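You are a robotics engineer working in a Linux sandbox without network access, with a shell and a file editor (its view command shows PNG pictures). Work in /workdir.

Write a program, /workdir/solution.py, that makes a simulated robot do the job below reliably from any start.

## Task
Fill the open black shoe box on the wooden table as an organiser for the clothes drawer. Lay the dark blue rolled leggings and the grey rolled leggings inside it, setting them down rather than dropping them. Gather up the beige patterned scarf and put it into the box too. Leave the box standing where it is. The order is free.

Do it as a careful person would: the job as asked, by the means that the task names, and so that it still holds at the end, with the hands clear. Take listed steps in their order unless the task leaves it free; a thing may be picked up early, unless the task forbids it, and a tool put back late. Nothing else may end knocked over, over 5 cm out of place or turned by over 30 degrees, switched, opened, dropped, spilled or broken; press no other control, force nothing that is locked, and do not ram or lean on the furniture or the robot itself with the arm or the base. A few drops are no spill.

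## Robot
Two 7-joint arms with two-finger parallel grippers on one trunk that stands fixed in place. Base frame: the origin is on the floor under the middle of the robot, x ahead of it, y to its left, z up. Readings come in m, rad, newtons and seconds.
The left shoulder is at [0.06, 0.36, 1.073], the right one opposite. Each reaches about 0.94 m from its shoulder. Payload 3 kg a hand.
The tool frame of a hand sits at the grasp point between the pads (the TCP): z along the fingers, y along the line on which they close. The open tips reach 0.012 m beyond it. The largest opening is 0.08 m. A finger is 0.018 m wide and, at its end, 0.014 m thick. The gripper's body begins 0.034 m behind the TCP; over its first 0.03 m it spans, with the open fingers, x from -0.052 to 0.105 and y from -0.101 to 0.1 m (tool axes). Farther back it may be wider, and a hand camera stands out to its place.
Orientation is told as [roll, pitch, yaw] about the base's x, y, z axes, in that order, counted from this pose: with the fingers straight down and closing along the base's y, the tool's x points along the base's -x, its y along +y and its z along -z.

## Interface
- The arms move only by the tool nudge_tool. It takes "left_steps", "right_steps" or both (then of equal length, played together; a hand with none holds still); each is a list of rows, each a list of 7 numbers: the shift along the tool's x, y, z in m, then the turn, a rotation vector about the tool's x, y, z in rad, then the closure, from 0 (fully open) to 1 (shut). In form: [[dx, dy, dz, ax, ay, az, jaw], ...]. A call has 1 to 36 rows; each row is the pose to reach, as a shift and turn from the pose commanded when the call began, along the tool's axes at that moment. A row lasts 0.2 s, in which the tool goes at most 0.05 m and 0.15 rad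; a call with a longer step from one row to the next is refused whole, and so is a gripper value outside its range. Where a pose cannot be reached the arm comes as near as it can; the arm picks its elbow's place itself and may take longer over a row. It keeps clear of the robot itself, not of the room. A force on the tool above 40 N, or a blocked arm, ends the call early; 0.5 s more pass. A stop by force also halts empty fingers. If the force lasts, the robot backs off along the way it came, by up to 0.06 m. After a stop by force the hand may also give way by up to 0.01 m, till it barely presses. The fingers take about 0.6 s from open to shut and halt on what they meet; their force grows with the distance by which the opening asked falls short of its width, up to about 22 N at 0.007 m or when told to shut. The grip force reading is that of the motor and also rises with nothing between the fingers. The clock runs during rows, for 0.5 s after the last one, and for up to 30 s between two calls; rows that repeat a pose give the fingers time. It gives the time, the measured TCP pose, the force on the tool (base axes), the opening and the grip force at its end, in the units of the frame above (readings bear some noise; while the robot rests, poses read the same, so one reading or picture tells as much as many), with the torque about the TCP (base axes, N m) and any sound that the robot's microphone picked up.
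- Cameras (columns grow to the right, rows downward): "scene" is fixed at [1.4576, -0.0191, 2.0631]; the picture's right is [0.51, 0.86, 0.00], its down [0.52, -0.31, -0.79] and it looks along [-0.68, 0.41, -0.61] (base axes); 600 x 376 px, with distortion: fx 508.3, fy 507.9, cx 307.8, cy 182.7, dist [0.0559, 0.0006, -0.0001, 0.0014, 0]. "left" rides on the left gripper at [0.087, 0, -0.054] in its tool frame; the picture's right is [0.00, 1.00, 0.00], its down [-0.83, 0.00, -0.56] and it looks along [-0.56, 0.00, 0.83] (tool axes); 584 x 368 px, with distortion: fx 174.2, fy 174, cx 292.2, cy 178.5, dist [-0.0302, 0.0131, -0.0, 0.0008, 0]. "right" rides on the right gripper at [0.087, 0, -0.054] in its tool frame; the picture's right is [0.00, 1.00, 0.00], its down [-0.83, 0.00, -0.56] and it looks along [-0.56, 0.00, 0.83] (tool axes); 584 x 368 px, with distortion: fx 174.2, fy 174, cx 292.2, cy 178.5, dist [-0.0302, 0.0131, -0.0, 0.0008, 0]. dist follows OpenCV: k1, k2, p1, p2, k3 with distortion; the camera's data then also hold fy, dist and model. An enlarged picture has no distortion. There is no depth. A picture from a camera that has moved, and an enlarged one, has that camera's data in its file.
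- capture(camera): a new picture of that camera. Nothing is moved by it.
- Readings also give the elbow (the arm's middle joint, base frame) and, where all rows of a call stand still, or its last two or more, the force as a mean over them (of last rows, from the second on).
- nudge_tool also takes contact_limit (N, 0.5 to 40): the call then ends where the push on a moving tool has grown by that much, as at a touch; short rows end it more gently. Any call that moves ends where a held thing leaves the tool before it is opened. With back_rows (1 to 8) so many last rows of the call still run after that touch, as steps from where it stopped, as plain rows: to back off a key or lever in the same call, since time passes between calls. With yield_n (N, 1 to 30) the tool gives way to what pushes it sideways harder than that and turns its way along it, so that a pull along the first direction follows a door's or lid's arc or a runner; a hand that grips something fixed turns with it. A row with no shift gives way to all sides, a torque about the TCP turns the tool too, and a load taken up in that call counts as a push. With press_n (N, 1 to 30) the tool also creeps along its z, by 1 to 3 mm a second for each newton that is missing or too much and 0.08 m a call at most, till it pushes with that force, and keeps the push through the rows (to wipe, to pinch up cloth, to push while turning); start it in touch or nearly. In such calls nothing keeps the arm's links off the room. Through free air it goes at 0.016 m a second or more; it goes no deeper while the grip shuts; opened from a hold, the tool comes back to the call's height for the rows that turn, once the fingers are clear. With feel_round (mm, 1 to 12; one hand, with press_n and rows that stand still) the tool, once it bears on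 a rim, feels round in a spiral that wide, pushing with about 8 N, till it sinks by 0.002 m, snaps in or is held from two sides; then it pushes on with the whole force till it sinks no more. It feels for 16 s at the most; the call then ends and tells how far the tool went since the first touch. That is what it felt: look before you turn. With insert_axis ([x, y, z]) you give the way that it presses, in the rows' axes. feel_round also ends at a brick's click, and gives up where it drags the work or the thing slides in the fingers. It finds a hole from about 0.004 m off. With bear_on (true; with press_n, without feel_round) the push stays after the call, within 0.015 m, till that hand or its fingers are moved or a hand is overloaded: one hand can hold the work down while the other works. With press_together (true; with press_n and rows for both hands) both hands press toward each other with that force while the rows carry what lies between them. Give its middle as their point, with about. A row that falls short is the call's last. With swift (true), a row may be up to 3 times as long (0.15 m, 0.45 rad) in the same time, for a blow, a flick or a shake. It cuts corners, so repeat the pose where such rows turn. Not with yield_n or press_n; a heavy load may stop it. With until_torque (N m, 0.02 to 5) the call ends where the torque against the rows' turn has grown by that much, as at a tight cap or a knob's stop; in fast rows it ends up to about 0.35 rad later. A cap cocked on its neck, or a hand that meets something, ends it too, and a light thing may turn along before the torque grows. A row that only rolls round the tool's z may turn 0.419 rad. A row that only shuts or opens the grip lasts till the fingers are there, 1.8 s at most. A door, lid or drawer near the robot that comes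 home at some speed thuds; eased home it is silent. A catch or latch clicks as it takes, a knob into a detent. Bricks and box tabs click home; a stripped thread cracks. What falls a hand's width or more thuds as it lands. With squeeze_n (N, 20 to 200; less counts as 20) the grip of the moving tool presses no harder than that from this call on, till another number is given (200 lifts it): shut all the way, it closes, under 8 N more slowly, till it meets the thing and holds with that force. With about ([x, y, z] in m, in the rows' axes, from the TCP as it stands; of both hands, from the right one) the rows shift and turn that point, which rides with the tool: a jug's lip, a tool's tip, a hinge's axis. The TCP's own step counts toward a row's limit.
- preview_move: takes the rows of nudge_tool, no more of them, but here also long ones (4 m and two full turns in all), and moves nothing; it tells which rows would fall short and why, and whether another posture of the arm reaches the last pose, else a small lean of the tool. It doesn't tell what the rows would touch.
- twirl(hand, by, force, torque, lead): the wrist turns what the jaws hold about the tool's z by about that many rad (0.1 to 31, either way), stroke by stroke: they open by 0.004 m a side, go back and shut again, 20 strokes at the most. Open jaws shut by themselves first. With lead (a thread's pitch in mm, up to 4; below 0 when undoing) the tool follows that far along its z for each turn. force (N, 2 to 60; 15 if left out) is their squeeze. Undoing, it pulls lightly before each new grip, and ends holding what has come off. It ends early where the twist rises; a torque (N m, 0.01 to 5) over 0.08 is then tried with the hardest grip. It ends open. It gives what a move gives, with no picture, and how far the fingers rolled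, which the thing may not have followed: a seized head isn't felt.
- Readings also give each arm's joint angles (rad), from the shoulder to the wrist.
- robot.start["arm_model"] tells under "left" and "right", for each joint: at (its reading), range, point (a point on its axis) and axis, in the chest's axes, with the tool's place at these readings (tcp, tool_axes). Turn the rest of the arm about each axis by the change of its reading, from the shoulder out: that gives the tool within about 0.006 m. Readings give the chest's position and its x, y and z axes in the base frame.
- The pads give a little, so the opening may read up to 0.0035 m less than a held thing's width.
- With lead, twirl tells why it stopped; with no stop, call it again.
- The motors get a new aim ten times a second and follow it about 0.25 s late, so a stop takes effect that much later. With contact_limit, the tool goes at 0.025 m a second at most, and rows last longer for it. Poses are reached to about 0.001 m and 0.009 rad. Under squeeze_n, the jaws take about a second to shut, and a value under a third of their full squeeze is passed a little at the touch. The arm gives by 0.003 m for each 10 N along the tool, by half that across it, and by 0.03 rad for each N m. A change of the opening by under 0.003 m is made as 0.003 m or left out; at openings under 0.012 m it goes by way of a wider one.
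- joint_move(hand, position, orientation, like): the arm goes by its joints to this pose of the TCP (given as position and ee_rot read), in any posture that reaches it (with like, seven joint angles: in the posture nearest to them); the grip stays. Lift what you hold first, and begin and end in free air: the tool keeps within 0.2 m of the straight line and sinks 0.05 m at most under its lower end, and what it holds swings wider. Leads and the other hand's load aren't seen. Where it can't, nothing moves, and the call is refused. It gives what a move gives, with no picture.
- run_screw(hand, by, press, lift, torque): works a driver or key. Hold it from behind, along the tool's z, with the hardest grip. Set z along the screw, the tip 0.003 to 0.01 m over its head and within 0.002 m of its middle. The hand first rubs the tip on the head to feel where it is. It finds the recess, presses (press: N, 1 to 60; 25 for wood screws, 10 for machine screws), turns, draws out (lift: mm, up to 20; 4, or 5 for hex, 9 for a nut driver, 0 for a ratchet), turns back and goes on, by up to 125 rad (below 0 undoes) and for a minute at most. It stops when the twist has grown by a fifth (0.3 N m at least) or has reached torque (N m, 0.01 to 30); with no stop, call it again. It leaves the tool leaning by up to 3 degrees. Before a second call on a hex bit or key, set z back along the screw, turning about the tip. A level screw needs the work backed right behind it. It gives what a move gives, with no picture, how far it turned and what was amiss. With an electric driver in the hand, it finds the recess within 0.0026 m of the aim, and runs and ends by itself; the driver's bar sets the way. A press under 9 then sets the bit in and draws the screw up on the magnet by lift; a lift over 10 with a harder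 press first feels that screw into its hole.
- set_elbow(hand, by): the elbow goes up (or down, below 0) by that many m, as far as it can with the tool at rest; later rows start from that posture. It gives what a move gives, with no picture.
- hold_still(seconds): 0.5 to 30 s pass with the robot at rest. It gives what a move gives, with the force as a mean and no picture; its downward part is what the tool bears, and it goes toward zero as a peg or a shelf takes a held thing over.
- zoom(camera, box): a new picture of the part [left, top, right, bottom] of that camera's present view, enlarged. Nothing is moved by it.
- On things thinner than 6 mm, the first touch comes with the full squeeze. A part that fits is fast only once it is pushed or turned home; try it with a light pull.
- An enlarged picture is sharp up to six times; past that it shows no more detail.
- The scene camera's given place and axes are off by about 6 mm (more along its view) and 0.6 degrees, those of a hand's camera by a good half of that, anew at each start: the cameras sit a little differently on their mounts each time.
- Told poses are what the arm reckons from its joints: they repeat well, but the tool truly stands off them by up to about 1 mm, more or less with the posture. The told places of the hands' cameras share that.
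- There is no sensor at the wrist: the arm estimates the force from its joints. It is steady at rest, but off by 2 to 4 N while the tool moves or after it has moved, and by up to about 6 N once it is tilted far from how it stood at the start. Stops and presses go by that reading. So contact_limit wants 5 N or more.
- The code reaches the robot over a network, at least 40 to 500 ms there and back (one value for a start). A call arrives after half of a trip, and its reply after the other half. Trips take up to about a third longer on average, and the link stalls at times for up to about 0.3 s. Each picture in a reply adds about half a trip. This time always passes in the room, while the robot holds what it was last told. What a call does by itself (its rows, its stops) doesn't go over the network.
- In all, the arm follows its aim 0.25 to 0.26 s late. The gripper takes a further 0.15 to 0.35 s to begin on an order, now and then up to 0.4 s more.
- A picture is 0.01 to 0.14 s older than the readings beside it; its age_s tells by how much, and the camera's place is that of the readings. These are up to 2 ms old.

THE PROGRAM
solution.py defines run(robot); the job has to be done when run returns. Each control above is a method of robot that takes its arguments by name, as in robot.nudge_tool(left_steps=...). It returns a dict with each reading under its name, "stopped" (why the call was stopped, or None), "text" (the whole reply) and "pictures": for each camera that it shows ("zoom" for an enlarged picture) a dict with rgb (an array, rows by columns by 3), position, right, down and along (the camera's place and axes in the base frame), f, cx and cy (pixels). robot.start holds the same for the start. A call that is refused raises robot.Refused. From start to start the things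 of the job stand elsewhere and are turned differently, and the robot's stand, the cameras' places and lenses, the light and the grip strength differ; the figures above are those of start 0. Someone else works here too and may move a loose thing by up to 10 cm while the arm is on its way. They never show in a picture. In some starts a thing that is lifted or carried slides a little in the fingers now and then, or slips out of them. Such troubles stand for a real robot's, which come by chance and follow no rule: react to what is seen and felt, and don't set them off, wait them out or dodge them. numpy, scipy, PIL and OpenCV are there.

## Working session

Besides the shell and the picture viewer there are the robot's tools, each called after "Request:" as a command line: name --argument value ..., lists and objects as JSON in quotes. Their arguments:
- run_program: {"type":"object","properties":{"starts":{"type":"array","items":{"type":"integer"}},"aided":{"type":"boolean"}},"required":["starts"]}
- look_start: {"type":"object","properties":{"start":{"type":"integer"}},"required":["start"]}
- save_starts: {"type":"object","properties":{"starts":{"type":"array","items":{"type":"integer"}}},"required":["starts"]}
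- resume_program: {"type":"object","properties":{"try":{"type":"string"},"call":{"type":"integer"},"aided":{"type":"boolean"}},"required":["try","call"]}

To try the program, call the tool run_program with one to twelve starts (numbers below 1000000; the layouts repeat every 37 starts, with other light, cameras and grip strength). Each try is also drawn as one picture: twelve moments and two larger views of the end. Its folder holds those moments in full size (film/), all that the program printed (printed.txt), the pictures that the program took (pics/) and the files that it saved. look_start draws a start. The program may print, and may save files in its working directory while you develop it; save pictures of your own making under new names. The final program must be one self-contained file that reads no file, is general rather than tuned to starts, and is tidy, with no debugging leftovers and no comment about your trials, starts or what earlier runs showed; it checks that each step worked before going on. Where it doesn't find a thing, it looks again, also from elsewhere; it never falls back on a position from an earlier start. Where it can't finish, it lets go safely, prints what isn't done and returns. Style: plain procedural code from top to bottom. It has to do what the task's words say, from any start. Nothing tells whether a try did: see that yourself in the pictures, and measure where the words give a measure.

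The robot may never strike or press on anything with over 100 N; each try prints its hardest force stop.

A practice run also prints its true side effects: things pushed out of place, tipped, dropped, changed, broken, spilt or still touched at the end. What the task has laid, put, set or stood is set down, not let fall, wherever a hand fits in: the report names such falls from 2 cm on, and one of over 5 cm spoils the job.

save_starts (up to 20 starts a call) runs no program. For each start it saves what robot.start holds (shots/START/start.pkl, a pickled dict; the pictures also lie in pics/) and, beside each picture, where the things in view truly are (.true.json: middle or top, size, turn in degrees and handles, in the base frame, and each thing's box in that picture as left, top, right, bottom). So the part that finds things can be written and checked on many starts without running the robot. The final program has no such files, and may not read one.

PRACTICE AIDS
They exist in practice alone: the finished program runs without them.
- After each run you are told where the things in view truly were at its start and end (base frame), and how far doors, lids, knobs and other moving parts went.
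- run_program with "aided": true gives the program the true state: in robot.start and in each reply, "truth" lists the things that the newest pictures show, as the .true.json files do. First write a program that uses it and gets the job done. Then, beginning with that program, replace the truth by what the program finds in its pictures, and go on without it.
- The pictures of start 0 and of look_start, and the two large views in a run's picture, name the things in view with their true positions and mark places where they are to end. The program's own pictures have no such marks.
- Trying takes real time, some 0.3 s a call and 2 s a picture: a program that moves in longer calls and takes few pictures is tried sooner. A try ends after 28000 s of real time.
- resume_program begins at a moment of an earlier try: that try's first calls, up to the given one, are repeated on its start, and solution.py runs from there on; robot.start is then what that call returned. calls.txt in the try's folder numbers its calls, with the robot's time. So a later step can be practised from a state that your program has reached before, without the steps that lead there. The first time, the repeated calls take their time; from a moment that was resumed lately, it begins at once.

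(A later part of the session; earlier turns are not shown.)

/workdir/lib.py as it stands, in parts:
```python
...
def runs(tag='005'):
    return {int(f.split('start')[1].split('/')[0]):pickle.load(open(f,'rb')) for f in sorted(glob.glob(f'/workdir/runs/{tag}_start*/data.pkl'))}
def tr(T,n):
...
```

```bash
cd /workdir; sed -n 420,830p sol.py
```

```text
def blobs(mask, step, least_area):
    """The connected parts of a mask, largest first."""
    count, labels, stats, _ = cv2.connectedComponentsWithStats(mask.astype(np.uint8))
    order = sorted(range(1, count), key=lambda k: -stats[k, cv2.CC_STAT_AREA])
    return [labels == k for k in order if stats[k, cv2.CC_STAT_AREA] * step ** 2 >= least_area]


def table_outline(pic, step=0.008):
    """Corner points of the wooden top, as far as this picture shows it near the arm; None if it shows none."""
    points, colour, seen = plan_view(pic, SHOULDER, 1.1, step, TABLE)
    colour = cv2.GaussianBlur(colour, (0, 0), 1.0)
    wood = (likeness(colour, "wood") > 0.5) & (colour[..., 2] > -0.03) & seen
    parts = blobs(mean_over(wood, (5, 5)) > 0.95, step, 0.03)
    return cv2.convexHull(np.float32(points[parts[0]]))[:, 0] if parts else None


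def roll_candidates(pic, name, centre, radius, box, inside, step=0.005):
    """Places inside the box or outside it where a patch of the roll's colour and size has warmer surroundings."""
    length, width = 2 * ROLLS[name][:2] / step
    z = TABLE + 0.03
    maps = []
    for yaw in np.radians(np.arange(0, 180, 10)):
        points, colour, seen = plan_view(pic, centre, radius + 0.12, step, z, yaw)
        seen &= in_sight(pic, box, points, z, inside)
        own, warmer = likeness(colour - inside * BOX_SHADE, name) * seen, (colour[..., 1] > -0.4) * seen
        core, near, far = (length - 3, width - 3), (length + 4, width + 4), (length + 12, width + 12)
        ring = [(mean_over(layer, far) * np.prod(far) - mean_over(layer, near) * np.prod(near))
                / (np.prod(far) - np.prod(near)) for layer in (own, warmer)]
        score = (mean_over(own, core) - ring[0]) * (1 if inside else np.clip(ring[1] / 0.4, 0, 1))
        maps.append((score * (np.linalg.norm(points - centre[:2], axis=-1) <= radius), points, yaw))
    return [(score, place) for score, place in best_places(maps, 3) if score > 0.3]


def roll_points(local, pose):
    """Points of a roll whose pose is [x, y, z, yaw, pitch]."""
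    return pose[:3] + local @ turn(pose[3], pose[4]).T


def roll_edges(pic, name, surface, pose, reach):
    """The roll's outline as found within reach of where it would be at this pose."""
    flat = project(pic, roll_points(surface, pose))
    hull = cv2.convexHull(np.float32(flat), returnPoints=False)[:, 0]
    hull = np.append(hull, hull[0])
    run = np.concatenate([[0], np.cumsum(np.linalg.norm(np.diff(flat[hull], axis=0), axis=1))])
    local = np.stack([np.interp(np.linspace(0, run[-1], 90, endpoint=False), run, column)
                      for column in surface[hull].T], 1)
    pixels = project(pic, roll_points(local, pose))
    normals = (np.roll(pixels, -1, 0) - np.roll(pixels, 1, 0))[:, ::-1] * [1, -1]
    normals *= (np.sign(((pixels - pixels.mean(0)) * normals).sum(1)) / np.linalg.norm(normals, axis=1))[:, None]
    scale = pic["raw"]["f"] / np.linalg.norm(pic["position"] - pose[:3])
    bright, warm = (profiles(pic, pic["colour"][..., k], pixels, normals, max(2, reach * scale)) for k in (0, 1))
    contrast = np.abs(warm[:, 14:-6] - warm[:, 6:-14]) + 0.2 * np.abs(bright[:, 14:-6] - bright[:, 6:-14])
    own = np.abs(warm[:, 6:-14] - COLOUR[name][0][1]) < 0.1 + COLOUR[name][1][1]
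    found, strength = strongest(contrast * np.where(own, 1, 0.3), pixels, normals)
    good = np.nan_to_num(strength) > 0.14
    at_end = (local[:, 0] < 0) & (np.abs(local[:, 1]) < 0.6 * surface[:, 1].max())
    return {"local": local[good], "found": found[good], "normals": normals[good], "at_end": at_end[good],
            "scale": scale, "visible": np.isfinite(strength).sum(), "end_points": max(at_end.sum(), 1)}


def fit_roll(pic, name, surface, expected, slack):
    """Refine a roll's pose on its outline; slack tells how far each number may be off.

    Gives the pose, the share of the visible outline that agrees, and the share of its -x end that does."""
    def misses(v):
        pixels = project(pic, roll_points(edges["local"], v))
        return ((pixels - edges["found"]) * edges["normals"]).sum(1) / edges["scale"] * 1000

    pose = expected
    for reach in (0.016, 0.010, 0.006, 0.004):
        edges = roll_edges(pic, name, surface, pose, reach)
        if len(edges["local"]) < 15:
            return expected, 0.0, 0.0
        pose = robust_fit(misses, pose, expected, slack)
    close = np.abs(misses(pose)) < 2.5
    return pose, close.sum() / edges["visible"], (close & edges["at_end"]).sum() / edges["end_points"]


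def cloth_mask(pic, centre, radius, box, inside):
    """A level plane's points, their brightness and which of them show cloth, in the box or outside it."""
    z = TABLE + (0.065 if inside else 0.012)
    points, colour, seen = plan_view(pic, centre, radius, CLOTH_STEP, z)
    cloth = (likeness(cv2.GaussianBlur(colour, (0, 0), 1.2) - inside * BOX_SHADE, "scarf") > 0.4) & seen
    cloth = cv2.morphologyEx(np.uint8(cloth), cv2.MORPH_OPEN, np.ones((4, 4), np.uint8))
    cloth = cv2.morphologyEx(cloth, cv2.MORPH_CLOSE, np.ones((9, 9), np.uint8))
    return points, colour[..., 0], (cloth > 0) & in_sight(pic, box, points, z, inside)


def scarf_in_box(pic, box):
    """Points of the scarf inside the box."""
    points, _, cloth = cloth_mask(pic, box, 0.19, box, True)
    return np.vstack([np.zeros((0, 2))] + [points[part] for part in blobs(cloth, CLOTH_STEP, 0.002)])


def scarf_over_rim(pic, box, step=0.002):
    """Whether cloth lies across the rim, in a picture from above the box."""
    points, colour, _ = plan_view(pic, box, 0.2, step, RIM)
    beyond = outside(box, BOX, points)
    cloth = likeness(cv2.GaussianBlur(colour, (0, 0), 1.0), "scarf") > 0.4
    cloth = cv2.morphologyEx(np.uint8(cloth), cv2.MORPH_OPEN, np.ones((4, 4), np.uint8)) > 0
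    return any(beyond[part].min() < -0.012 and beyond[part].max() > 0.001
               for part in blobs(cloth & (np.abs(beyond + 0.005) < 0.011), step, 0.0002))


def scarf_on_table(pic, box, table):
    """Points of the scarf outside the box, and the yaw of its main fold."""
    points, bright, cloth = cloth_mask(pic, pic["position"], 0.7, box, False)
    parts = blobs(cloth & within_hull(table, points), CLOTH_STEP, 0.003)
    if not parts:
        return np.zeros((0, 2)), 0.0
    inner = mean_over(parts[0], (13, 13)) > 0.99
    plain = cv2.GaussianBlur(cv2.morphologyEx(bright, cv2.MORPH_CLOSE, np.ones((3, 3), np.uint8)), (0, 0), 2.0)
    slope_y, slope_x = np.gradient(plain)
    return points[parts[0]], np.angle(((slope_x + 1j * slope_y)[inner] ** 2).sum()) / 2 + np.pi / 2


# ---------------------------------------------------------------- planning

def in_box(box, place):
    return outside(box, BOX, place[None])[0] < 0


def plan_grip(name, place, box, others, shunned=()):
    """The best grip on a roll that also suits setting it into the box, as (room, position, yaw, pitch), or None.

    The other way round is preferred to a yaw that is among the shunned ones. In the box, where the hand has
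    little room, it may grip askew and off the middle."""
    hand, inside = hand_points(OPENING), in_box(box, place)
    middle, skews = place[:2], (0,)
    if inside:
        along = to_place(box, place)[0]
        middle = middle - np.clip(along - np.clip(along, -SLOT, SLOT), -0.01, 0.01) * heading(box[2])
        skews = (0, -0.12, 0.12, -0.24, 0.24, -0.36, 0.36)
    best, best_score = None, -np.inf
    for flip, skew, (pitch, shift) in itertools.product((0, np.pi), skews, GRIPS[name]):
        yaw = wrist_yaw(place[2] + flip + skew, place)
        position = at_height(middle + shift * heading(yaw - skew), GRIP_HEIGHT + 0.004 * inside)
        points = position + hand @ tool_axes(yaw, np.radians(pitch)).T
        room = min(room_to_box(box, points, inside), room_to_rolls(others, points) + 0.004)
        effort = strain(position, yaw, np.radians(pitch))
        score = (min(room, 0.016) - 0.15 * abs(shift) - 0.0001 * abs(pitch - 20) - 0.02 * abs(skew) - 0.004 * effort
                 - 0.008 * sum(abs(wrap(yaw - each)) < 0.5 for each in shunned))
        if room > 0.005 and effort < 1 and score > best_score:
            best, best_score = (room, position, yaw, np.radians(pitch)), score
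    return best


def plan_drag(name, place, box, others, table):
    """How the fingertips can draw a roll clear of the box, as (position, yaw, pitch, opening, travel), or None."""
    half, options = ROLLS[name], []
    outline = from_place(place, roll_surface(half))
    for side, skew, aside, lean, depth in itertools.product((1, -1), np.radians([0, -15, 15, -35, 35]),
                                                            (0, -0.025, 0.025), (30, 15), np.arange(6) * 0.009):
        yaw = wrist_yaw(place[2] + side * np.pi / 2 + skew, place)
        width = 0.05 if skew == 0 and aside == 0 else 0.0
        way = -heading(yaw)
        middle = from_place(place, [aside, 0])
        back = (half[1] + 0.019 - depth) / np.cos(skew)
        position = at_height(middle - back * way, TABLE + 0.028)
        cost = abs(skew) + 8 * abs(aside) + 40 * depth + 0.005 * (30 - lean)
        options.append((cost + 0.3 * strain(position, yaw, -np.radians(lean)), position, yaw, -np.radians(lean), width))
    for _, position, yaw, pitch, width in sorted(options, key=lambda option: option[0]):
        way = -heading(yaw)
        hand = position + hand_points(width) @ tool_axes(yaw, pitch).T
        if strain(position, yaw, pitch) > 1 or min(room_to_box(box, hand, False), room_to_rolls(others, hand)) < 0.005:
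            continue
        grip_room = 0
        for travel in np.arange(0.02, 0.11, 0.01):
            moved = place + np.append(travel * way, 0)
            swept = np.vstack([hand, at_height(outline, GRIP_HEIGHT)]) + at_height(travel * way, 0)
            if (min(room_to_box(box, swept, False), room_to_rolls(others, swept)) < 0.005
                    or not within_hull(table, corners(moved, half * [0.5, 1, 1]), 0.01).all()):
                break
            grip = plan_grip(name, moved, box, others)
            if grip and grip_room < 0.025:
                grip_room, distance = grip[0], travel
        if grip_room:
            return position, yaw, pitch, width, distance + 0.008
    return None


def plan_set_down(name, held, box, others, position_now, yaw_now):
    """Where the hand is to let go of a roll, as (position, yaw, pitch), or None.

    held is the roll's surface in the tool frame. It is laid across the box, beside what is there."""
    hand = hand_points(OPENING - 0.012)
    ends = held[len(held) // 2:].mean(0) - held[:len(held) // 2].mean(0)
    best, best_score = None, -np.inf
    for pitch, flip, slot in itertools.product(np.radians(np.arange(0, 27, 2.5)), (1, -1), (-SLOT, SLOT, 0)):
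        axis = tool_axes(0, pitch) @ ends / np.linalg.norm(ends)
        yaw = wrist_yaw(box[2] + flip * np.pi / 2 - wrap(np.arctan2(axis[1], axis[0]), np.pi), box)
        roll, body = held @ tool_axes(yaw, pitch).T, hand @ tool_axes(yaw, pitch).T
        detour = 0.025 * abs(to_place(box, position_now)[0] - slot) + 0.0007 * abs(yaw - yaw_now)
        for across in np.linspace(-1, 1, 9) * (BOX[1] - ROLLS[name][0] - 2 * WALL):
            position = at_height(from_place(box, [slot, across]), BOX_FLOOR + ROLLS[name][2]) - roll.mean(0)
            room = min(room_to_box(box, position + body, True), room_to_box(box, position + roll, True) * 2.5)
            beside = room_to_rolls(others, position + np.vstack([body, roll, (roll + roll.mean(0)) / 2, roll.mean(0)]))
            effort = strain(position, yaw, pitch)
            score = (min(room, 0.012) + min(beside, 0) - 0.03 * abs(axis[2]) - 0.003 * effort
                     - 0.01 * (slot == 0) - 0.02 * abs(across) - detour)
            if room > 0.002 and abs(axis[2]) < 0.45 and effort < 1 and score > best_score:
                best, best_score = (position, yaw, pitch), score
    return best


def plan_pinch(cloth, fold, box, yaw_now):
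    """A pose for pinching the scarf near its middle and across its fold, as (position, yaw, pitch), or None.

    cloth holds points of the scarf, on the table or in the box."""
    hand, middle = hand_points(OPENING), cloth.mean(0)
    cells, counts = np.unique(np.round((cloth - middle) / 0.02), axis=0, return_counts=True)
    spots = middle + 0.02 * cells[counts > 0.7 * counts.max()]
    best, best_cost = None, np.inf
    for spot, skew, pitch in itertools.product(sorted(spots, key=lambda spot: np.linalg.norm(spot - middle)),
                                               np.radians(np.arange(-180, 180, 15)), np.radians([0, 15])):
        inside = in_box(box, spot)
        position, yaw = at_height(spot, TABLE + (0.058 if inside else 0.012)), wrist_yaw(fold + skew, spot)
        cost = 25 * np.linalg.norm(spot - middle) + abs(wrap(skew, np.pi)) + pitch + 0.01 * abs(yaw - yaw_now)
        if cost < best_cost:
            effort = strain(position, yaw, pitch)
            room = room_to_box(box, position + hand @ tool_axes(yaw, pitch).T, inside)
            if cost + 0.3 * effort < best_cost and effort < 1 and room > 0.008:
                best, best_cost = (position, yaw, pitch), cost + 0.3 * effort
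    return best


# ---------------------------------------------------------------- moving and looking

def note(job, reply):
    """Take over the left hand's readings."""
    job["position"] = np.array(reply["left_position"])
    job["axes"] = Rotation.from_euler("xyz", reply["left_ee_rot"]).as_matrix() @ FINGERS_DOWN
    job["pitch"] = reply["left_ee_rot"][1]
    job["yaw"] += wrap(reply["left_ee_rot"][2] - job["yaw"])
    job["width"] = reply["left_gripper_width"]
    job["elbow"], job["joints"] = np.array(reply["left_elbow"]), reply["left_joint angles"]


def route(start, goal, pace):
    """Poses along the straight way, drawn in where that is out of reach, and the number of rows up to each."""
    span = max(0.69, *(stretch(pose[:3], *pose[3:]) for pose in (start, goal)))
    poses = np.array([[*within_reach(pose[:3], *pose[3:], span), *pose[3:]] for pose in np.linspace(start, goal, 50)])
    steps = np.diff(poses, axis=0, prepend=poses[:1])
    lengths = np.maximum(np.linalg.norm(steps[:, :3], axis=1), np.linalg.norm(steps[:, 3:], axis=1) / 3)
    return poses, np.cumsum(lengths / pace + 1e-9)


def move(job, position, yaw=None, pitch=None, pace=0.045, **options):
    """Go to a pose, easing in and out, at most pace metres a row. Tells whether the hand got there."""
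    goal = np.array([*position, job["yaw"] if yaw is None else yaw, job["pitch"] if pitch is None else pitch])
    shortfalls = 0
    while shortfalls < 3:
        start = np.array([*job["position"], job["yaw"], job["pitch"]])
        way, rows_to = route(start, goal, pace)
        legs = int(max(rows_to[-1] / 32, abs(goal[3] - start[3]) / 2.7)) + 1
        count = int(rows_to[-1] / legs) + 3
        speeds = np.minimum(np.minimum(np.arange(count, 0, -1), np.arange(1, count + 1)), 3)
        marks = np.cumsum(speeds) / speeds.sum() * rows_to[-1] / legs
        poses = np.stack([np.interp(marks, rows_to, column) for column in way.T], 1)
        rows = [[*((pose[:3] - start[:3]) @ job["axes"]),
                 *Rotation.from_matrix(job["axes"].T @ tool_axes(*pose[3:])).as_rotvec(), job["jaw"]] for pose in poses]
        reply = job["robot"].nudge_tool(left_steps=np.array(rows).tolist(), **options)
        job["yaw"] = poses[-1, 3]
        note(job, reply)
        if reply["stopped"]:
            return False
        if np.linalg.norm(job["position"] - poses[-1, :3]) > 0.01 or abs(job["yaw"] - poses[-1, 3]) > 0.06:
            shortfalls += 1
        elif legs == 1:
            return True
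    return False


def rise(job, height, pace=0.045):
    return job["position"][2] >= height or move(job, at_height(job["position"], height), pace=pace)


def raise_elbow(job):
    """Undo the elbow's sideways drift, which would bring the first joint to its end.

    An upper arm that has twisted far comes back only with the hand drawn in."""
    outwards = bearing(job["position"])
    if abs(job["joints"][2]) > 1.0:
        move(job, at_height(SHOULDER[:2] + 0.4 * heading(outwards), 1.2))
    if abs((job["elbow"] - SHOULDER)[:2] @ heading(outwards + np.pi / 2)) > 0.04:
        note(job, job["robot"].set_elbow(hand="left", by=0.2))


def ease_down(job, position, yaw, pitch, force=TOUCH):
    """Go down to a pose, slowly over the last part, and stop at a touch."""
    if job["position"][2] < position[2] + 0.03 or move(job, position + 0.018 * UP, yaw, pitch, contact_limit=force):
        move(job, position, yaw, pitch, pace=0.002, contact_limit=force)


def set_opening(job, width):
    job["jaw"] = 1 - width / OPENING
    note(job, job["robot"].nudge_tool(left_steps=[[0.0] * 6 + [job["jaw"]]] * 2))


def line_up(job, position, yaw, pitch):
    """Bring the empty hand over a pose and down to just above the rim's height. Tells whether it got there."""
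    return all(move(job, at_height(position, height), yaw, pitch) for height in (HOVER, RIM + 0.02))


def holds_roll(job):
    return job["load"] in ROLLS and job["width"] > 0.012


def holds_scarf(job):
    return job["load"] == "scarf" and 0.001 < job["width"] < 0.035


def let_go(job, width=OPENING):
    """Open the fingers and draw them straight up; the next move opens them fully."""
    job["held"] = job["load"] = None
    if job["width"] < width - 0.003:
        set_opening(job, width)
    rise(job, HOVER)
    job["jaw"] = 0.0


def put_back(job):
    """Set what the hand still holds down where it was taken, and let go."""
    if holds_roll(job) or holds_scarf(job):
        position, yaw, pitch = job["origin"]
        height = max(job["position"][2], RIM + 0.1 if holds_roll(job) else SCARF_CARRY)
        rise(job, height, CARRY_PACE)
        move(job, within_reach(at_height(position, height), yaw, pitch), yaw, pitch, CARRY_PACE)
        move(job, at_height(position, HOVER), yaw, pitch, CARRY_PACE)
        for force in (TOUCH, PRESS):
            if job["position"][2] > position[2] + 0.01:
                ease_down(job, position, yaw, pitch, force)
    let_go(job)


def own_picture(job, raw):
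    pic = prepare(raw, job["mount"])
    hide_hand(pic, job["position"], job["axes"], job["width"])
    return pic


def look(job):
    return own_picture(job, job["robot"].capture(camera="left")["pictures"]["left"])


def look_from(job, spot, height, yaw):
    """Bring the camera as nearly over a spot as the arm can, and take a picture."""
    yaw = wrist_yaw(yaw, spot)
    rise(job, HOVER - 0.02)
    raise_elbow(job)
    position = at_height(spot, height) - tool_axes(yaw, PITCH) @ CAMERA
    position[:2] += max(0, 0.3 - np.linalg.norm(position[:2] - SHOULDER[:2])) * heading(bearing(spot))
    move(job, within_reach(position, yaw, PITCH), yaw, PITCH)
    return look(job)


def easy_turn(spot):
    """The hand's yaw, counted from a spot's bearing, with which the camera gets right over that spot."""
    return 0.0 if np.linalg.norm(spot[:2] - SHOULDER[:2]) < 0.56 else -np.pi


def enlarge(job, wide, points):
    """An enlarged picture of the part of a wide one that holds these points."""
    size = np.array(wide["raw"]["rgb"].shape[1::-1])
    pixels = project(wide, points)
    low = np.clip(pixels.min(0), 0, size - 40)
    high = np.clip(pixels.max(0), low + 40, size)
    return own_picture(job, job["robot"].zoom(camera="left", box=[*low.tolist(), *high.tolist()])["pictures"]["zoom"])


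def without(pic, points):
    """A copy of a picture in which the thing with these points is masked."""
    pic = dict(pic, open=pic["open"].copy())
    hide(pic, points, 0.05)
    return pic


def without_load(job, pic):
    return pic if job["held"] is None else without(pic, job["position"] + held_surface(job) @ job["axes"].T)


# ---------------------------------------------------------------- keeping track of the things

def lookouts():
    """Spots spread over the arm's reach on its own side."""
    return [SHOULDER[:2] + 0.55 * heading(angle) for angle in np.radians([85, 55, 25])]


def measure_box(job, wide, spot):
    """Find the box near a spot and measure it in an enlarged picture. Gives that picture, or None."""
    wide = without_load(job, wide)
    if job["box"] is not None:
        close = without_load(job, enlarge(job, wide, at_height(corners(job["box"], BOX + 0.04), RIM)))
        place, agreement = fit_box(close, job["box"])
        if agreement > 0.8:
            job["box"] = place
            return close
    for _, rough in box_candidates(wide, spot, 0.35, np.radians(np.arange(0, 180, 3)), 0.004):
        close = without_load(job, enlarge(job, wide, at_height(corners(rough, BOX + 0.04), RIM)))
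        for _, fine in box_candidates(close, rough, 0.05, rough[2] + np.radians(np.arange(-8, 9)), 0.0015)[:1]:
            place, agreement = fit_box(close, fine)
            if agreement > 0.72:
                job["box"] = place
                return close
    return None


def box_hint(job):
    """Where the fixed camera shows something like the box."""
    scene = prepare(job["robot"].capture(camera="scene")["pictures"]["scene"])
```

```bash
cd /workdir; sed -n 830,1240p sol.py
```

```text
    scene = prepare(job["robot"].capture(camera="scene")["pictures"]["scene"])
    found = box_candidates(scene, lookouts()[1], 0.45, np.radians(np.arange(0, 180, 3)), 0.004)
    return found[0][1] if found else lookouts()[1]


def survey(job, height=1.33, turned=0.0):
    """Look down on the box and measure it. Gives the wide and the enlarged picture."""
    spots = [job["box"] if job["box"] is not None else box_hint(job)] + lookouts()
    for _ in range(6):
        spot = spots.pop(0)
        wide = look_from(job, spot, height, bearing(spot) + easy_turn(spot) + turned * (1 if easy_turn(spot) else -1))
        close = measure_box(job, wide, spot)
        if close is None:
            spots.append(spot)
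        elif np.linalg.norm(job["box"][:2] - spot[:2]) > 0.1:
            spots.insert(0, job["box"])
        else:
            return wide, close
    raise LookupError("the box cannot be found")


def calibrate(job):
    """Learn how the hand camera sits on its mount, from three views of the box."""
    for _ in range(3):
        pics, places = [], []
        for height, turned in ((1.28, np.pi), (1.18, np.pi / 2), (1.33, 0.0)):
            pics.append(survey(job, height, turned)[1])
            places.append(job["box"])
        mount, place, miss = fit_mount(pics, places)
        if miss < 1.2 and np.abs(mount[:3]).max() < 0.015 and np.abs(mount[3:]).max() < 0.025:
            job["mount"], job["box"] = mount, place
            return


def box_stands(job, pic):
    """Whether as much of the rim as this picture shows is still where it was."""
    edges = rim_edges(pic, job["box"], 0.008)
    return edges["visible"] < 20 or (np.abs(rim_misses(pic, job["box"], edges)) < 7).sum() > 0.5 * edges["visible"]


def measure_roll(job, pic, name, rough):
    """The place of a roll that lies near a rough one, or None."""
    inside = in_box(job["box"], rough)
    if not inside:
        pic = without(pic, at_height(corners(job["box"], BOX), RIM))
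    start = np.array([*rough[:2], (BOX_FLOOR if inside else TABLE) + ROLLS[name][2], rough[2], 0.0])
    slack = np.array([0.03, 0.03, 0.001, 0.3, 0.01])
    pose, agreement, _ = fit_roll(pic, name, roll_surface(ROLLS[name]), start, slack)
    return pose[[0, 1, 3]] if agreement > 0.65 else None


def roll_stays(job, pic, name):
    """Whether the roll still fills the place where it was measured, as far as this picture shows it."""
    place = job["rolls"][name]
    points, colour, seen = plan_view(pic, place, 0.09, 0.004, TABLE + 0.035, place[2])
    seen &= outside(place, ROLLS[name] - 0.008, points) < 0
    return (colour[seen, 1] < -0.3).sum() >= 0.88 * seen.sum()


def sight_roll(job, wide, name):
    """The place of a roll in the box or anywhere on the table in this view, or None."""
    found = (roll_candidates(wide, name, job["box"], 0.16, job["box"], True)[:1]
             + roll_candidates(wide, name, wide["position"], 0.75, job["box"], False))
    for score, rough in sorted(found, key=lambda each: -each[0]):
        if within_hull(job["table"], rough, -0.06) and np.linalg.norm(rough[:2] - SHOULDER[:2]) < 0.95:
            close = enlarge(job, wide, at_height(corners(rough, ROLLS[name] + 0.045), GRIP_HEIGHT))
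            place = measure_roll(job, close, name, rough)
            if place is not None or (score > 0.55 and in_box(job["box"], rough)):
                return rough if place is None else place
    return None


def learn_table(job, wide):
    known = [part for part in (job["table"], table_outline(wide), corners(job["box"], BOX / 2)) if part is not None]
    job["table"] = cv2.convexHull(np.float32(np.vstack(known)))[:, 0]


def take_stock(job):
    """Look where the box and the rolls are now, from elsewhere too if a roll does not show."""
    wide, _ = survey(job)
    before, job["rolls"] = job["rolls"], {}
    spots = lookouts()
    while True:
        learn_table(job, wide)
        for name in ROLLS:
            place = job["rolls"][name] if name in job["rolls"] else sight_roll(job, wide, name)
            if place is not None:
                job["rolls"][name] = place
            elif name in before:
                spots.insert(0, before.pop(name))
        if len(job["rolls"]) == len(ROLLS) or not spots:
            return
        spot = spots.pop(0)
        wide = look_from(job, spot, 1.25, bearing(spot) - np.pi / 2)


def held_pose(job):
    """The held roll's pose in the base frame."""
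    return np.append(job["position"] + job["axes"] @ job["held"][:3], job["held"][3:] + [job["yaw"], job["pitch"]])


def held_surface(job):
    """The held roll's surface in the tool frame."""
    return (roll_points(roll_surface(ROLLS[job["load"]]), held_pose(job)) - job["position"]) @ job["axes"]


def measure_held(job, pic):
    """Update how the roll sits in the fingers, where it may have slid or swung. Tells whether it was seen."""
    length, _, height = ROLLS[job["load"]]
    squeezed = roll_surface(np.array([length, job["width"] / 2 + 0.0012, height]))
    expected, fits = held_pose(job), []
    for skew, swung, slid in itertools.product((0, 0.16, -0.16), (0, 0.3, -0.3), (0, 0.02, -0.02, 0.04)):
        start = expected + [*(turn(*expected[3:])[:, 0] * slid), skew, swung]
        pose, outline, end = fit_roll(pic, job["load"], squeezed, start, np.array([0.01, 0.01, 0.01, 0.02, 0.2]))
        fits.append((outline + end / 2 if outline > 0.6 and end > 0.4 else 0, pose))
        if fits[-1][0] > 1.3:
            break
    score, pose = max(fits, key=lambda fit: fit[0])
    if score:
        job["held"] = np.concatenate([(pose[:3] - job["position"]) @ job["axes"],
                                      pose[3:] - [job["yaw"], job["pitch"]]])
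    return score > 0


# ---------------------------------------------------------------- the rolls

def other_rolls(job, name):
    return {other: place for other, place in job["rolls"].items() if other != name}


def grip_on(job, name):
    return plan_grip(name, job["rolls"][name], job["box"], other_rolls(job, name), job["tried"][name][1:])


def approach_roll(job, name):
    """Hover over a roll till a new picture confirms its place and the box's. Tells whether one did."""
    for _ in range(4):
        place, grip = job["rolls"][name], grip_on(job, name)
        if grip is None:
            yaw = min(place[2], place[2] + np.pi, key=lambda each: strain(at_height(place, 1.0), each, PITCH))
            pic = look_from(job, place, 1.08, yaw)
        elif rise(job, HOVER - 0.02) and move(job, at_height(grip[1], HOVER), *grip[2:]):
            pic = look(job)
        else:
            return False
        roughs = roll_candidates(pic, name, place, 0.16, job["box"], in_box(job["box"], place))[:1] + [(0, place)]
        found = [each for each in (measure_roll(job, pic, name, rough) for _, rough in roughs) if each is not None]
        if not found or not box_stands(job, pic):
            return False
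        job["rolls"][name] = found[0]
        if np.linalg.norm(found[0][:2] - place[:2]) < 0.012 and abs(wrap(found[0][2] - place[2], np.pi)) < 0.15:
            return True
    return False


def drag_roll(job, name):
    """Draw a roll away from the box with the fingertips, so that the hand fits round it."""
    plan = plan_drag(name, job["rolls"][name], job["box"], other_rolls(job, name), job["table"])
    if plan is None:
        return False
    position, yaw, pitch, width, travel = plan
    way = at_height(-heading(yaw), 0)
    set_opening(job, width)
    if line_up(job, position, yaw, pitch):
        move(job, position, yaw, pitch, contact_limit=TOUCH)
    if job["position"][2] < TABLE + 0.056:
        move(job, job["position"] + travel * way, yaw, pitch, contact_limit=15)
        move(job, job["position"] - 0.006 * way + 0.01 * UP, yaw, pitch)
        job["rolls"][name] = job["rolls"][name] + (travel - 0.008) * way
    rise(job, HOVER)
    set_opening(job, OPENING)
    return True


def pick_roll(job, name):
    """Take a roll from where it lies. Tells whether it is in the hand, lifted above the rim.

    Close up, a background of the roll's own colour can defeat the camera; so a third try goes by touch there."""
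    for _ in range(4):
        if not approach_roll(job, name):
            return False
        place, grip = job["rolls"][name], grip_on(job, name)
        if grip is not None or in_box(job["box"], place) or not drag_roll(job, name):
            break
    if grip is None:
        return False
    _, position, yaw, pitch = grip
    by_touch = len(job["tried"][name]) >= 2
    if (line_up(job, position, yaw, pitch) and move(job, position + 0.052 * UP, yaw, pitch, contact_limit=TOUCH)
            and (by_touch or roll_stays(job, look(job), name))):
        move(job, position, yaw, pitch, contact_limit=TOUCH)
    if job["position"][2] < position[2] + 0.008:
        set_opening(job, 0.0)
        job["load"], job["origin"] = name, (position, yaw, pitch)
        job["held"] = np.array([*((at_height(place, position[2]) - position) @ job["axes"]),
                                0.7 * wrap(place[2] - yaw, np.pi), -pitch])
        if holds_roll(job) and (measure_held(job, look(job)) or by_touch) and plan_place(job) is not None:
            rise(job, HOVER, CARRY_PACE)
            if holds_roll(job):
                return True
    let_go(job)
    return False


def plan_place(job):
    inside = {name: place for name, place in other_rolls(job, job["load"]).items() if in_box(job["box"], place)}
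    return plan_set_down(job["load"], held_surface(job), job["box"], inside, job["position"], job["yaw"])


def held_points(job):
    return job["position"] + held_surface(job) @ job["axes"].T


def clear_of_rim(job):
    """The height of the hand at which both it and the held roll pass over the rim."""
    return max(RIM + 0.04, RIM + 0.022 + job["position"][2] - held_points(job)[:, 2].min())


def check_over_box(job):
    """Measure the held roll and the rim below it, from higher up if need be. Tells whether both were seen."""
    before = job["box"]
    for attempt in range(3):
        if attempt:
            rise(job, job["position"][2] + 0.08, CARRY_PACE)
        pic = look(job)
        if not (holds_roll(job) and measure_held(job, pic)):
            continue
        place, agreement = fit_box(without_load(job, pic), before)
        if agreement > 0.7:
            job["box"] = place
        elif not attempt or measure_box(job, pic, before) is None:
            continue
        job["box"][2] = before[2] + wrap(job["box"][2] - before[2], np.pi)
        for name, roll in other_rolls(job, job["load"]).items():
            if in_box(before, roll):
                job["rolls"][name] = np.append(from_place(job["box"], to_place(before, roll)),
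                                               roll[2] + job["box"][2] - before[2])
        return True
    return False


def roll_rests(job):
    """Whether the held roll touches the box's floor or the other roll."""
    points = held_points(job)
    middle = points.mean(0)
    body = np.vstack([points, (points + middle) / 2, middle - 0.02 * UP])
    return points[:, 2].min() < BOX_FLOOR + 0.02 or room_to_rolls(other_rolls(job, job["load"]), body) < 0.017


def lower_roll(job, position, yaw, pitch):
    """Lower the held roll till it touches; if it came down on one end, press on till it lies level."""
    for force in (TOUCH, PRESS):
        ease_down(job, position - 0.005 * UP, yaw, pitch, force)
        if not holds_roll(job):
            return False
        measure_held(job, look(job))
        if not roll_rests(job):
            return False
        if abs(held_pose(job)[4]) < 0.12:
            break
    return True


def set_down_roll(job):
    """Carry the held roll over the box and lower it till it rests there. Tells whether it was laid down."""
    checked = False
    for _ in range(8):
        plan = plan_place(job) if holds_roll(job) else None
        if plan is None:
            break
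        position, yaw, pitch = plan
        checked &= np.linalg.norm(position[:2] - job["position"][:2]) < 0.015 and abs(yaw - job["yaw"]) < 0.1
        height = clear_of_rim(job) + 0.09 * abs(pitch - job["pitch"])
        rise(job, height - 0.006, CARRY_PACE)
        if not move(job, at_height(position, height), yaw, pitch, CARRY_PACE):
            checked = False
        elif not checked:
            checked = check_over_box(job)
            if not checked:
                break
        elif lower_roll(job, position, yaw, pitch):
            job["rolls"][job["load"]] = held_pose(job)[[0, 1, 3]]
            let_go(job, OPENING - 0.012)
            return True
        else:
            checked = False
    put_back(job)
    return False


def lay_rolls(job):
    """Lay both rolls into the box, one that can be gripped at once first; one that fell in is laid anew."""
    laid, tried = set(), job["tried"]
    while True:
        take_stock(job)
        inside = {name for name, place in job["rolls"].items() if in_box(job["box"], place)}
        job["done"] = inside & laid
        grips = {name: grip_on(job, name) for name in job["rolls"]
                 if name not in job["done"] and len(tried[name]) < TRIES}
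        to_do = [name for name, grip in grips.items() if grip is not None or name not in inside]
        if not to_do:
            return
        name = min(to_do, key=lambda each: (each not in inside, len(tried[each]) // 2, grips[each] is None))
        laid.discard(name)
        if pick_roll(job, name) and set_down_roll(job):
            laid.add(name)
        tried[name].append(np.nan if grips[name] is None else grips[name][2])


# ---------------------------------------------------------------- the scarf

def sight_scarf(job, pic):
    """Points of the scarf that this picture shows, in the box and on the table, and the yaw of its main fold."""
    on_table, fold = scarf_on_table(pic, job["box"], job["table"])
    return np.vstack([on_table, scarf_in_box(pic, job["box"])]), fold


def pick_scarf(job, cloth, fold):
    """Pinch the scarf near its middle and lift it. Tells whether it hangs from the hand."""
    for _ in range(4):
        plan = plan_pinch(cloth, fold, job["box"], job["yaw"])
        if plan is None:
            return False
        rise(job, HOVER - 0.02)
        move(job, within_reach(at_height(plan[0], 1.05), plan[1], PITCH), plan[1], PITCH)
        pic, before = look(job), cloth.mean(0)
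        cloth, fold_now = sight_scarf(job, pic)
        if not len(cloth) or not box_stands(job, pic):
            return False
        if np.linalg.norm(cloth.mean(0) - before) < 0.025:
            break
        fold = fold_now
    job["origin"] = plan_pinch(cloth, fold, job["box"], job["yaw"])
    if job["origin"] is None:
        return False
    if line_up(job, *job["origin"]):
        ease_down(job, *job["origin"])
    if job["position"][2] < job["origin"][0][2] + 0.03:
        set_opening(job, 0.0)
        job["load"] = "scarf"
        if holds_scarf(job):
            move(job, within_reach(at_height(job["position"], SCARF_CARRY), job["yaw"], job["pitch"]), pace=CARRY_PACE)
            if holds_scarf(job):
                return True
    let_go(job)
    return False


def high_pose(spot):
    """A pose high over a spot, the fingers leaning outwards for a longer reach."""
    yaw, pitch = wrist_yaw(bearing(spot), spot), -np.radians(30)
    return within_reach(at_height(spot, SCARF_HIGH), yaw, pitch), yaw, pitch


def put_in_scarf(job, may_hang_long):
    """Lower the hanging scarf into the box, its wide side along the box, and let go of it low down."""
    box = job["box"]
    above = at_height(box, SCARF_CARRY)
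    yaw = min((wrist_yaw(box[2] + flip, box) for flip in (0, np.pi)),
              key=lambda each: strain(above, each, 0) + 0.05 * abs(each - job["yaw"]))
    way = [high_pose(job["position"]), high_pose(box)] if may_hang_long else []
    for pose in way + [(within_reach(above, yaw, 0.0), yaw, 0.0)]:
        if holds_scarf(job):
            move(job, *pose, CARRY_PACE)
    if holds_scarf(job) and move(job, at_height(box, HOVER), yaw, 0.0, 0.02):
        move(job, at_height(box, RIM - 0.028), yaw, 0.0, contact_limit=TOUCH)
        let_go(job)
    else:
        put_back(job)


def stow_scarf(job):
    """Gather the scarf into the box, till a picture from above shows it there with nothing over the rim."""
    for tries in range(TRIES + 1):
        wide, close = survey(job)
        if len(scarf_in_box(close, job["box"])) > 0.01 / CLOTH_STEP ** 2 and not scarf_over_rim(close, job["box"]):
            job["done"].add("scarf")
            return
        cloth, fold = sight_scarf(job, wide)
        for spot in lookouts()[::-1]:
            if len(cloth) < 0.008 / CLOTH_STEP ** 2:
                wide = look_from(job, spot, 1.25, bearing(spot) - np.pi / 2)
                learn_table(job, wide)
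                cloth, fold = sight_scarf(job, wide)
        if tries < TRIES and len(cloth) and pick_scarf(job, cloth, fold):
            put_in_scarf(job, may_hang_long=tries > 0)


# ---------------------------------------------------------------- the job

def run(robot):
    job = {"robot": robot, "jaw": 0.0, "mount": np.zeros(6), "box": None, "table": None,
           "rolls": {}, "load": None, "held": None, "done": set(), "tried": {name: [] for name in ROLLS},
           "yaw": wrist_yaw(robot.start["left_ee_rot"][2], robot.start["left_position"])}
    note(job, robot.start)
    for step in (calibrate, lay_rolls, stow_scarf):
        try:
            step(job)
        except (LookupError, robot.Refused) as trouble:
            print("Stopped:", trouble)
            put_back(job)
    for key, thing in (("blue", "dark blue leggings"), ("grey", "grey leggings"), ("scarf", "scarf")):
        if key in job["done"]:
            continue
        if key in job["rolls"] and in_box(job["box"], job["rolls"][key]):
            print(f"Not done: the {thing} fell into the box and could not be laid anew.")
        else:
            print(f"Not done: the {thing} could not be put into the box.")
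```

```bash
cd /workdir; ls runs/022_start242 runs/022_start242/film; ls runs/022_start242/pics | tail -5; for d in runs/022_*; do echo $d $(wc -c < $d/printed.txt) $(ls $d/pics | grep zoom.*png | tail -1); done
```

```text
runs/022_start242:
calls.txt
film
film.png
pics
printed.txt
solution.py

runs/022_start242/film:
00_0s.png
01_6s.png
02_23s.png
03_34s.png
04_57s.png
05_70s.png
06_92s.png
07_104s.png
08_126s.png
09_144s.png
10_177s.png
11_197s.png
115_left.png
131_left.json
131_left.png
132_zoom.json
132_zoom.png
runs/022_start1016 0 108_zoom.png
runs/022_start1019 0 102_zoom.png
runs/022_start1040 0 119_zoom.png
runs/022_start1043 0 120_zoom.png
runs/022_start1067 0 108_zoom.png
runs/022_start236 0 133_zoom.png
runs/022_start237 0 117_zoom.png
runs/022_start238 0 117_zoom.png
runs/022_start239 0 119_zoom.png
runs/022_start240 0 107_zoom.png
runs/022_start241 0 116_zoom.png
runs/022_start242 0 132_zoom.png
```

```bash
cd /workdir; cat > endm.py <<'E'
import sys,glob,cv2,numpy as np
tag=sys.argv[1]
ims=[]
for d in sorted(glob.glob(f'runs/{tag}_start*')):
    z=sorted(glob.glob(d+'/pics/*_zoom.png'))[-1]
    im=cv2.imread(z); s=min(400/im.shape[1],300/im.shape[0]); im=cv2.resize(im,None,fx=s,fy=s,interpolation=cv2.INTER_AREA)
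    c=np.zeros((300,400,3),np.uint8); c[:im.shape[0],:im.shape[1]]=im
    cv2.putText(c,d.split('start')[1],(5,20),0,0.7,(0,255,255),2); ims.append(c)
while len(ims)%4: ims.append(np.zeros_like(ims[0]))
cv2.imwrite('pics/end_'+tag+'.png',np.vstack([np.hstack(ims[i:i+4]) for i in range(0,len(ims),4)]))
E
python endm.py 022
```

```text
(no output)
```

View /workdir/pics/end_022.png

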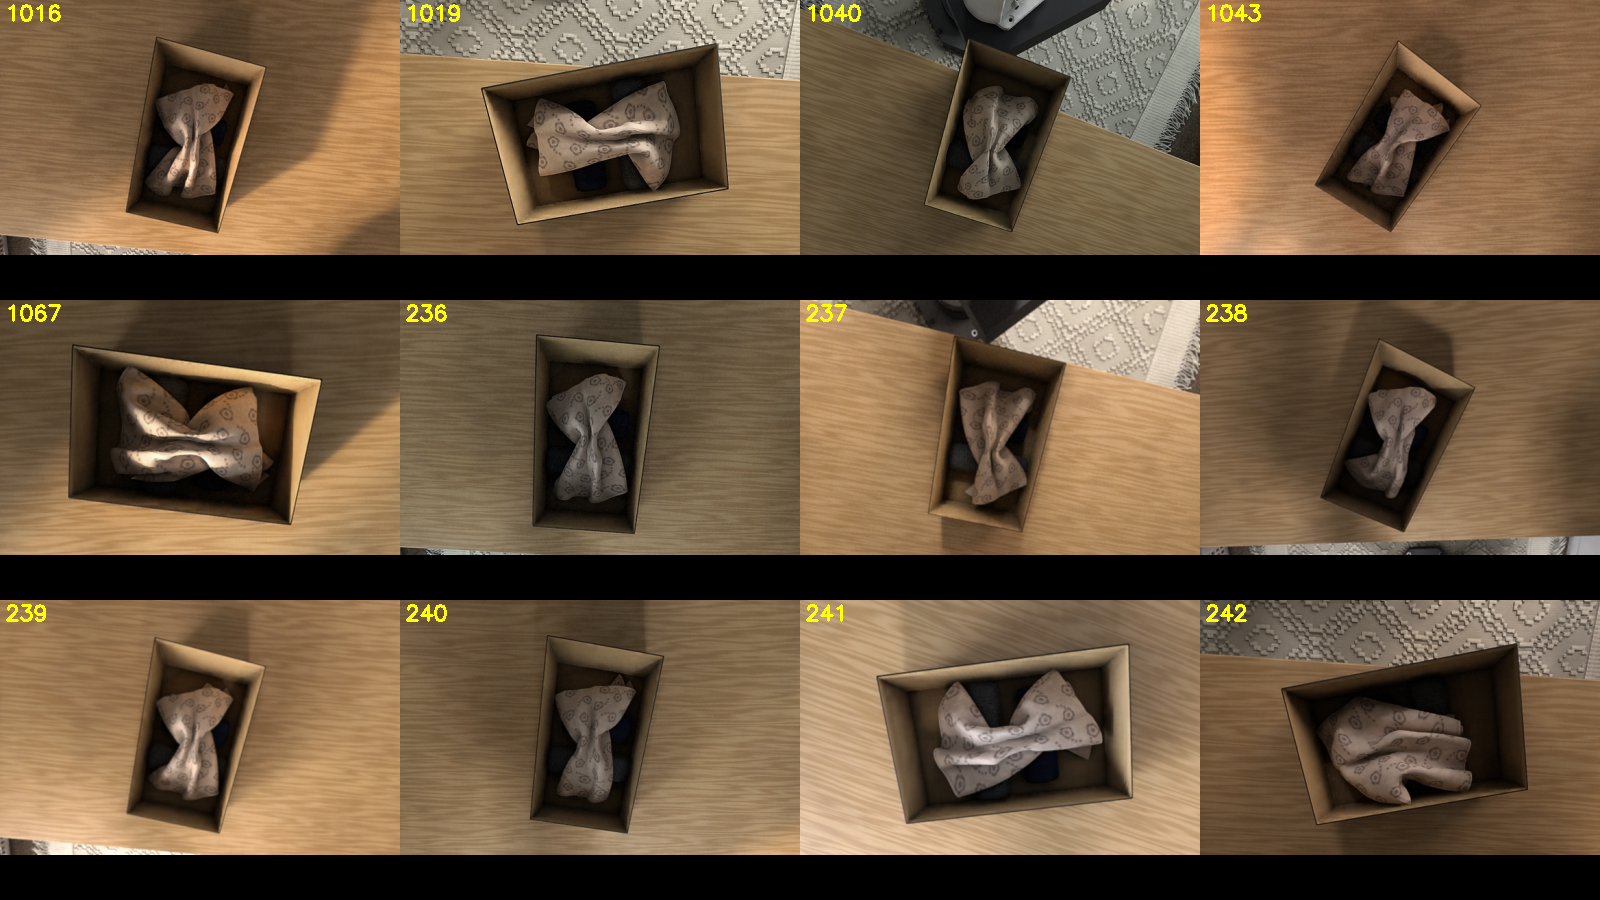

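View /workdir/runs/022_start242/film.png

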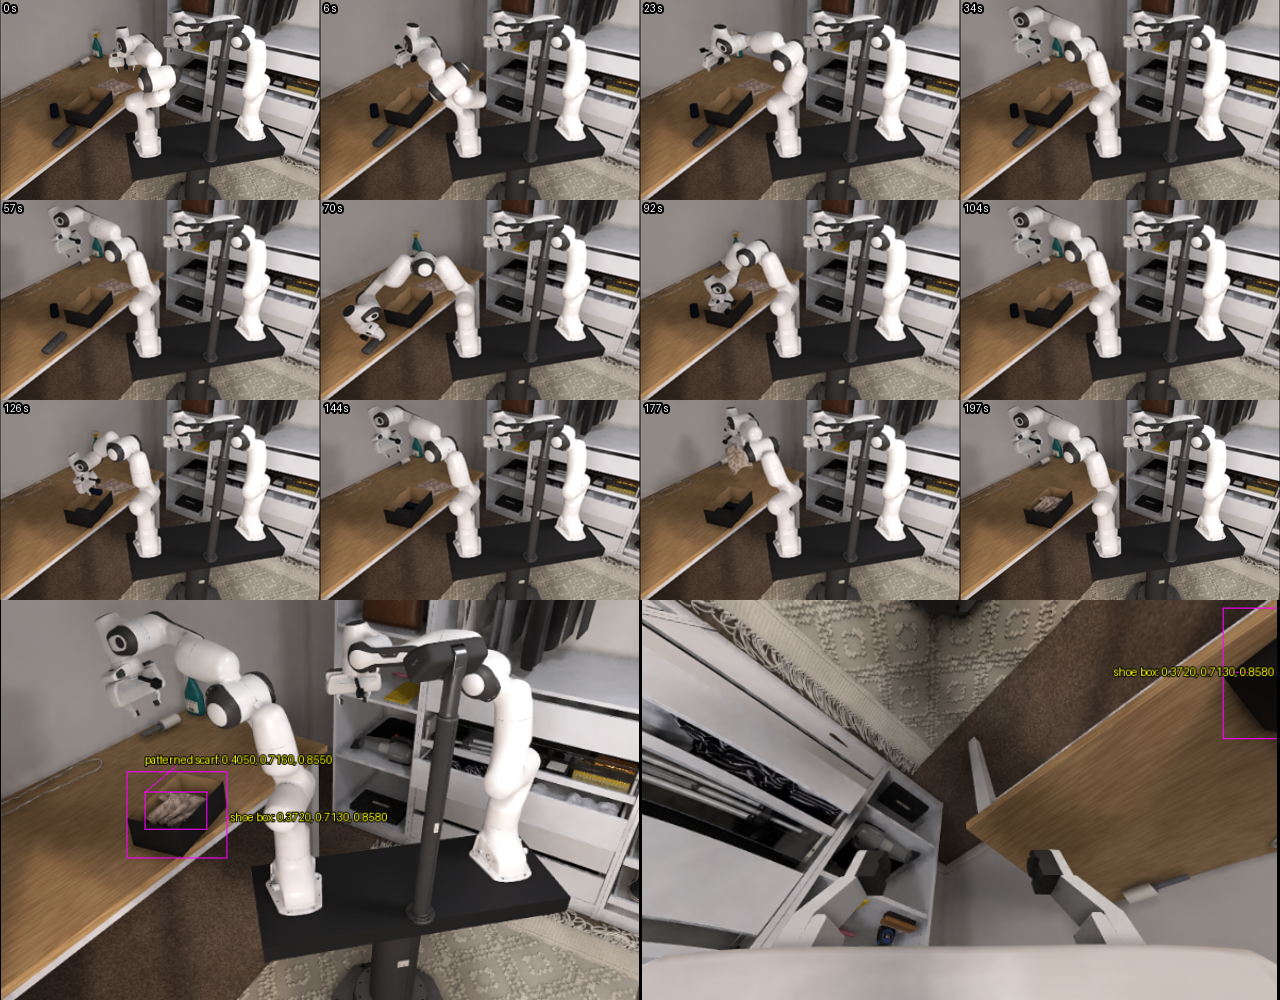

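```bash
cd /workdir; tail -32 runs/022_start242/calls.txt | cut -c1-200; ls runs/022_start242/pics | grep png | tail -12; python - <<'E'
import cv2,glob,numpy as np
fs=sorted(glob.glob('runs/022_start242/pics/*.png'))[-6:]
ims=[]
for f in fs:
    im=cv2.resize(cv2.imread(f),(584,368)); cv2.putText(im,f.split('/')[-1],(5,20),0,0.7,(0,255,255),2); ims.append(im)
cv2.imwrite('pics/a.png',np.vstack([np.hstack(ims[:3]),np.hstack(ims[3:])]))
E
```

```text
76 128.5 s nudge_tool
77 134.5 s nudge_tool
78 137.1 s nudge_tool
79 137.4 s capture
80 139.2 s nudge_tool
81 141.3 s nudge_tool
82 144.0 s nudge_tool
83 144.3 s capture
84 144.8 s zoom
85 145.7 s zoom
86 146.7 s zoom
87 148.3 s nudge_tool
88 148.7 s capture
89 149.1 s zoom
90 153.6 s nudge_tool
91 153.9 s capture
92 156.3 s nudge_tool
93 156.8 s capture
94 159.0 s nudge_tool
95 160.5 s nudge_tool
96 165.6 s nudge_tool
97 169.1 s nudge_tool
98 173.8 s nudge_tool
99 177.5 s nudge_tool
100 181.0 s nudge_tool
101 184.4 s nudge_tool
102 188.4 s nudge_tool
103 190.3 s nudge_tool
104 192.0 s nudge_tool
105 195.4 s nudge_tool
106 195.8 s capture
107 196.4 s zoom
094_left.png
099_left.png
104_left.png
105_zoom.png
106_zoom.png
107_zoom.png
109_left.png
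110_zoom.png
113_left.png
115_left.png
131_left.png
132_zoom.png
```

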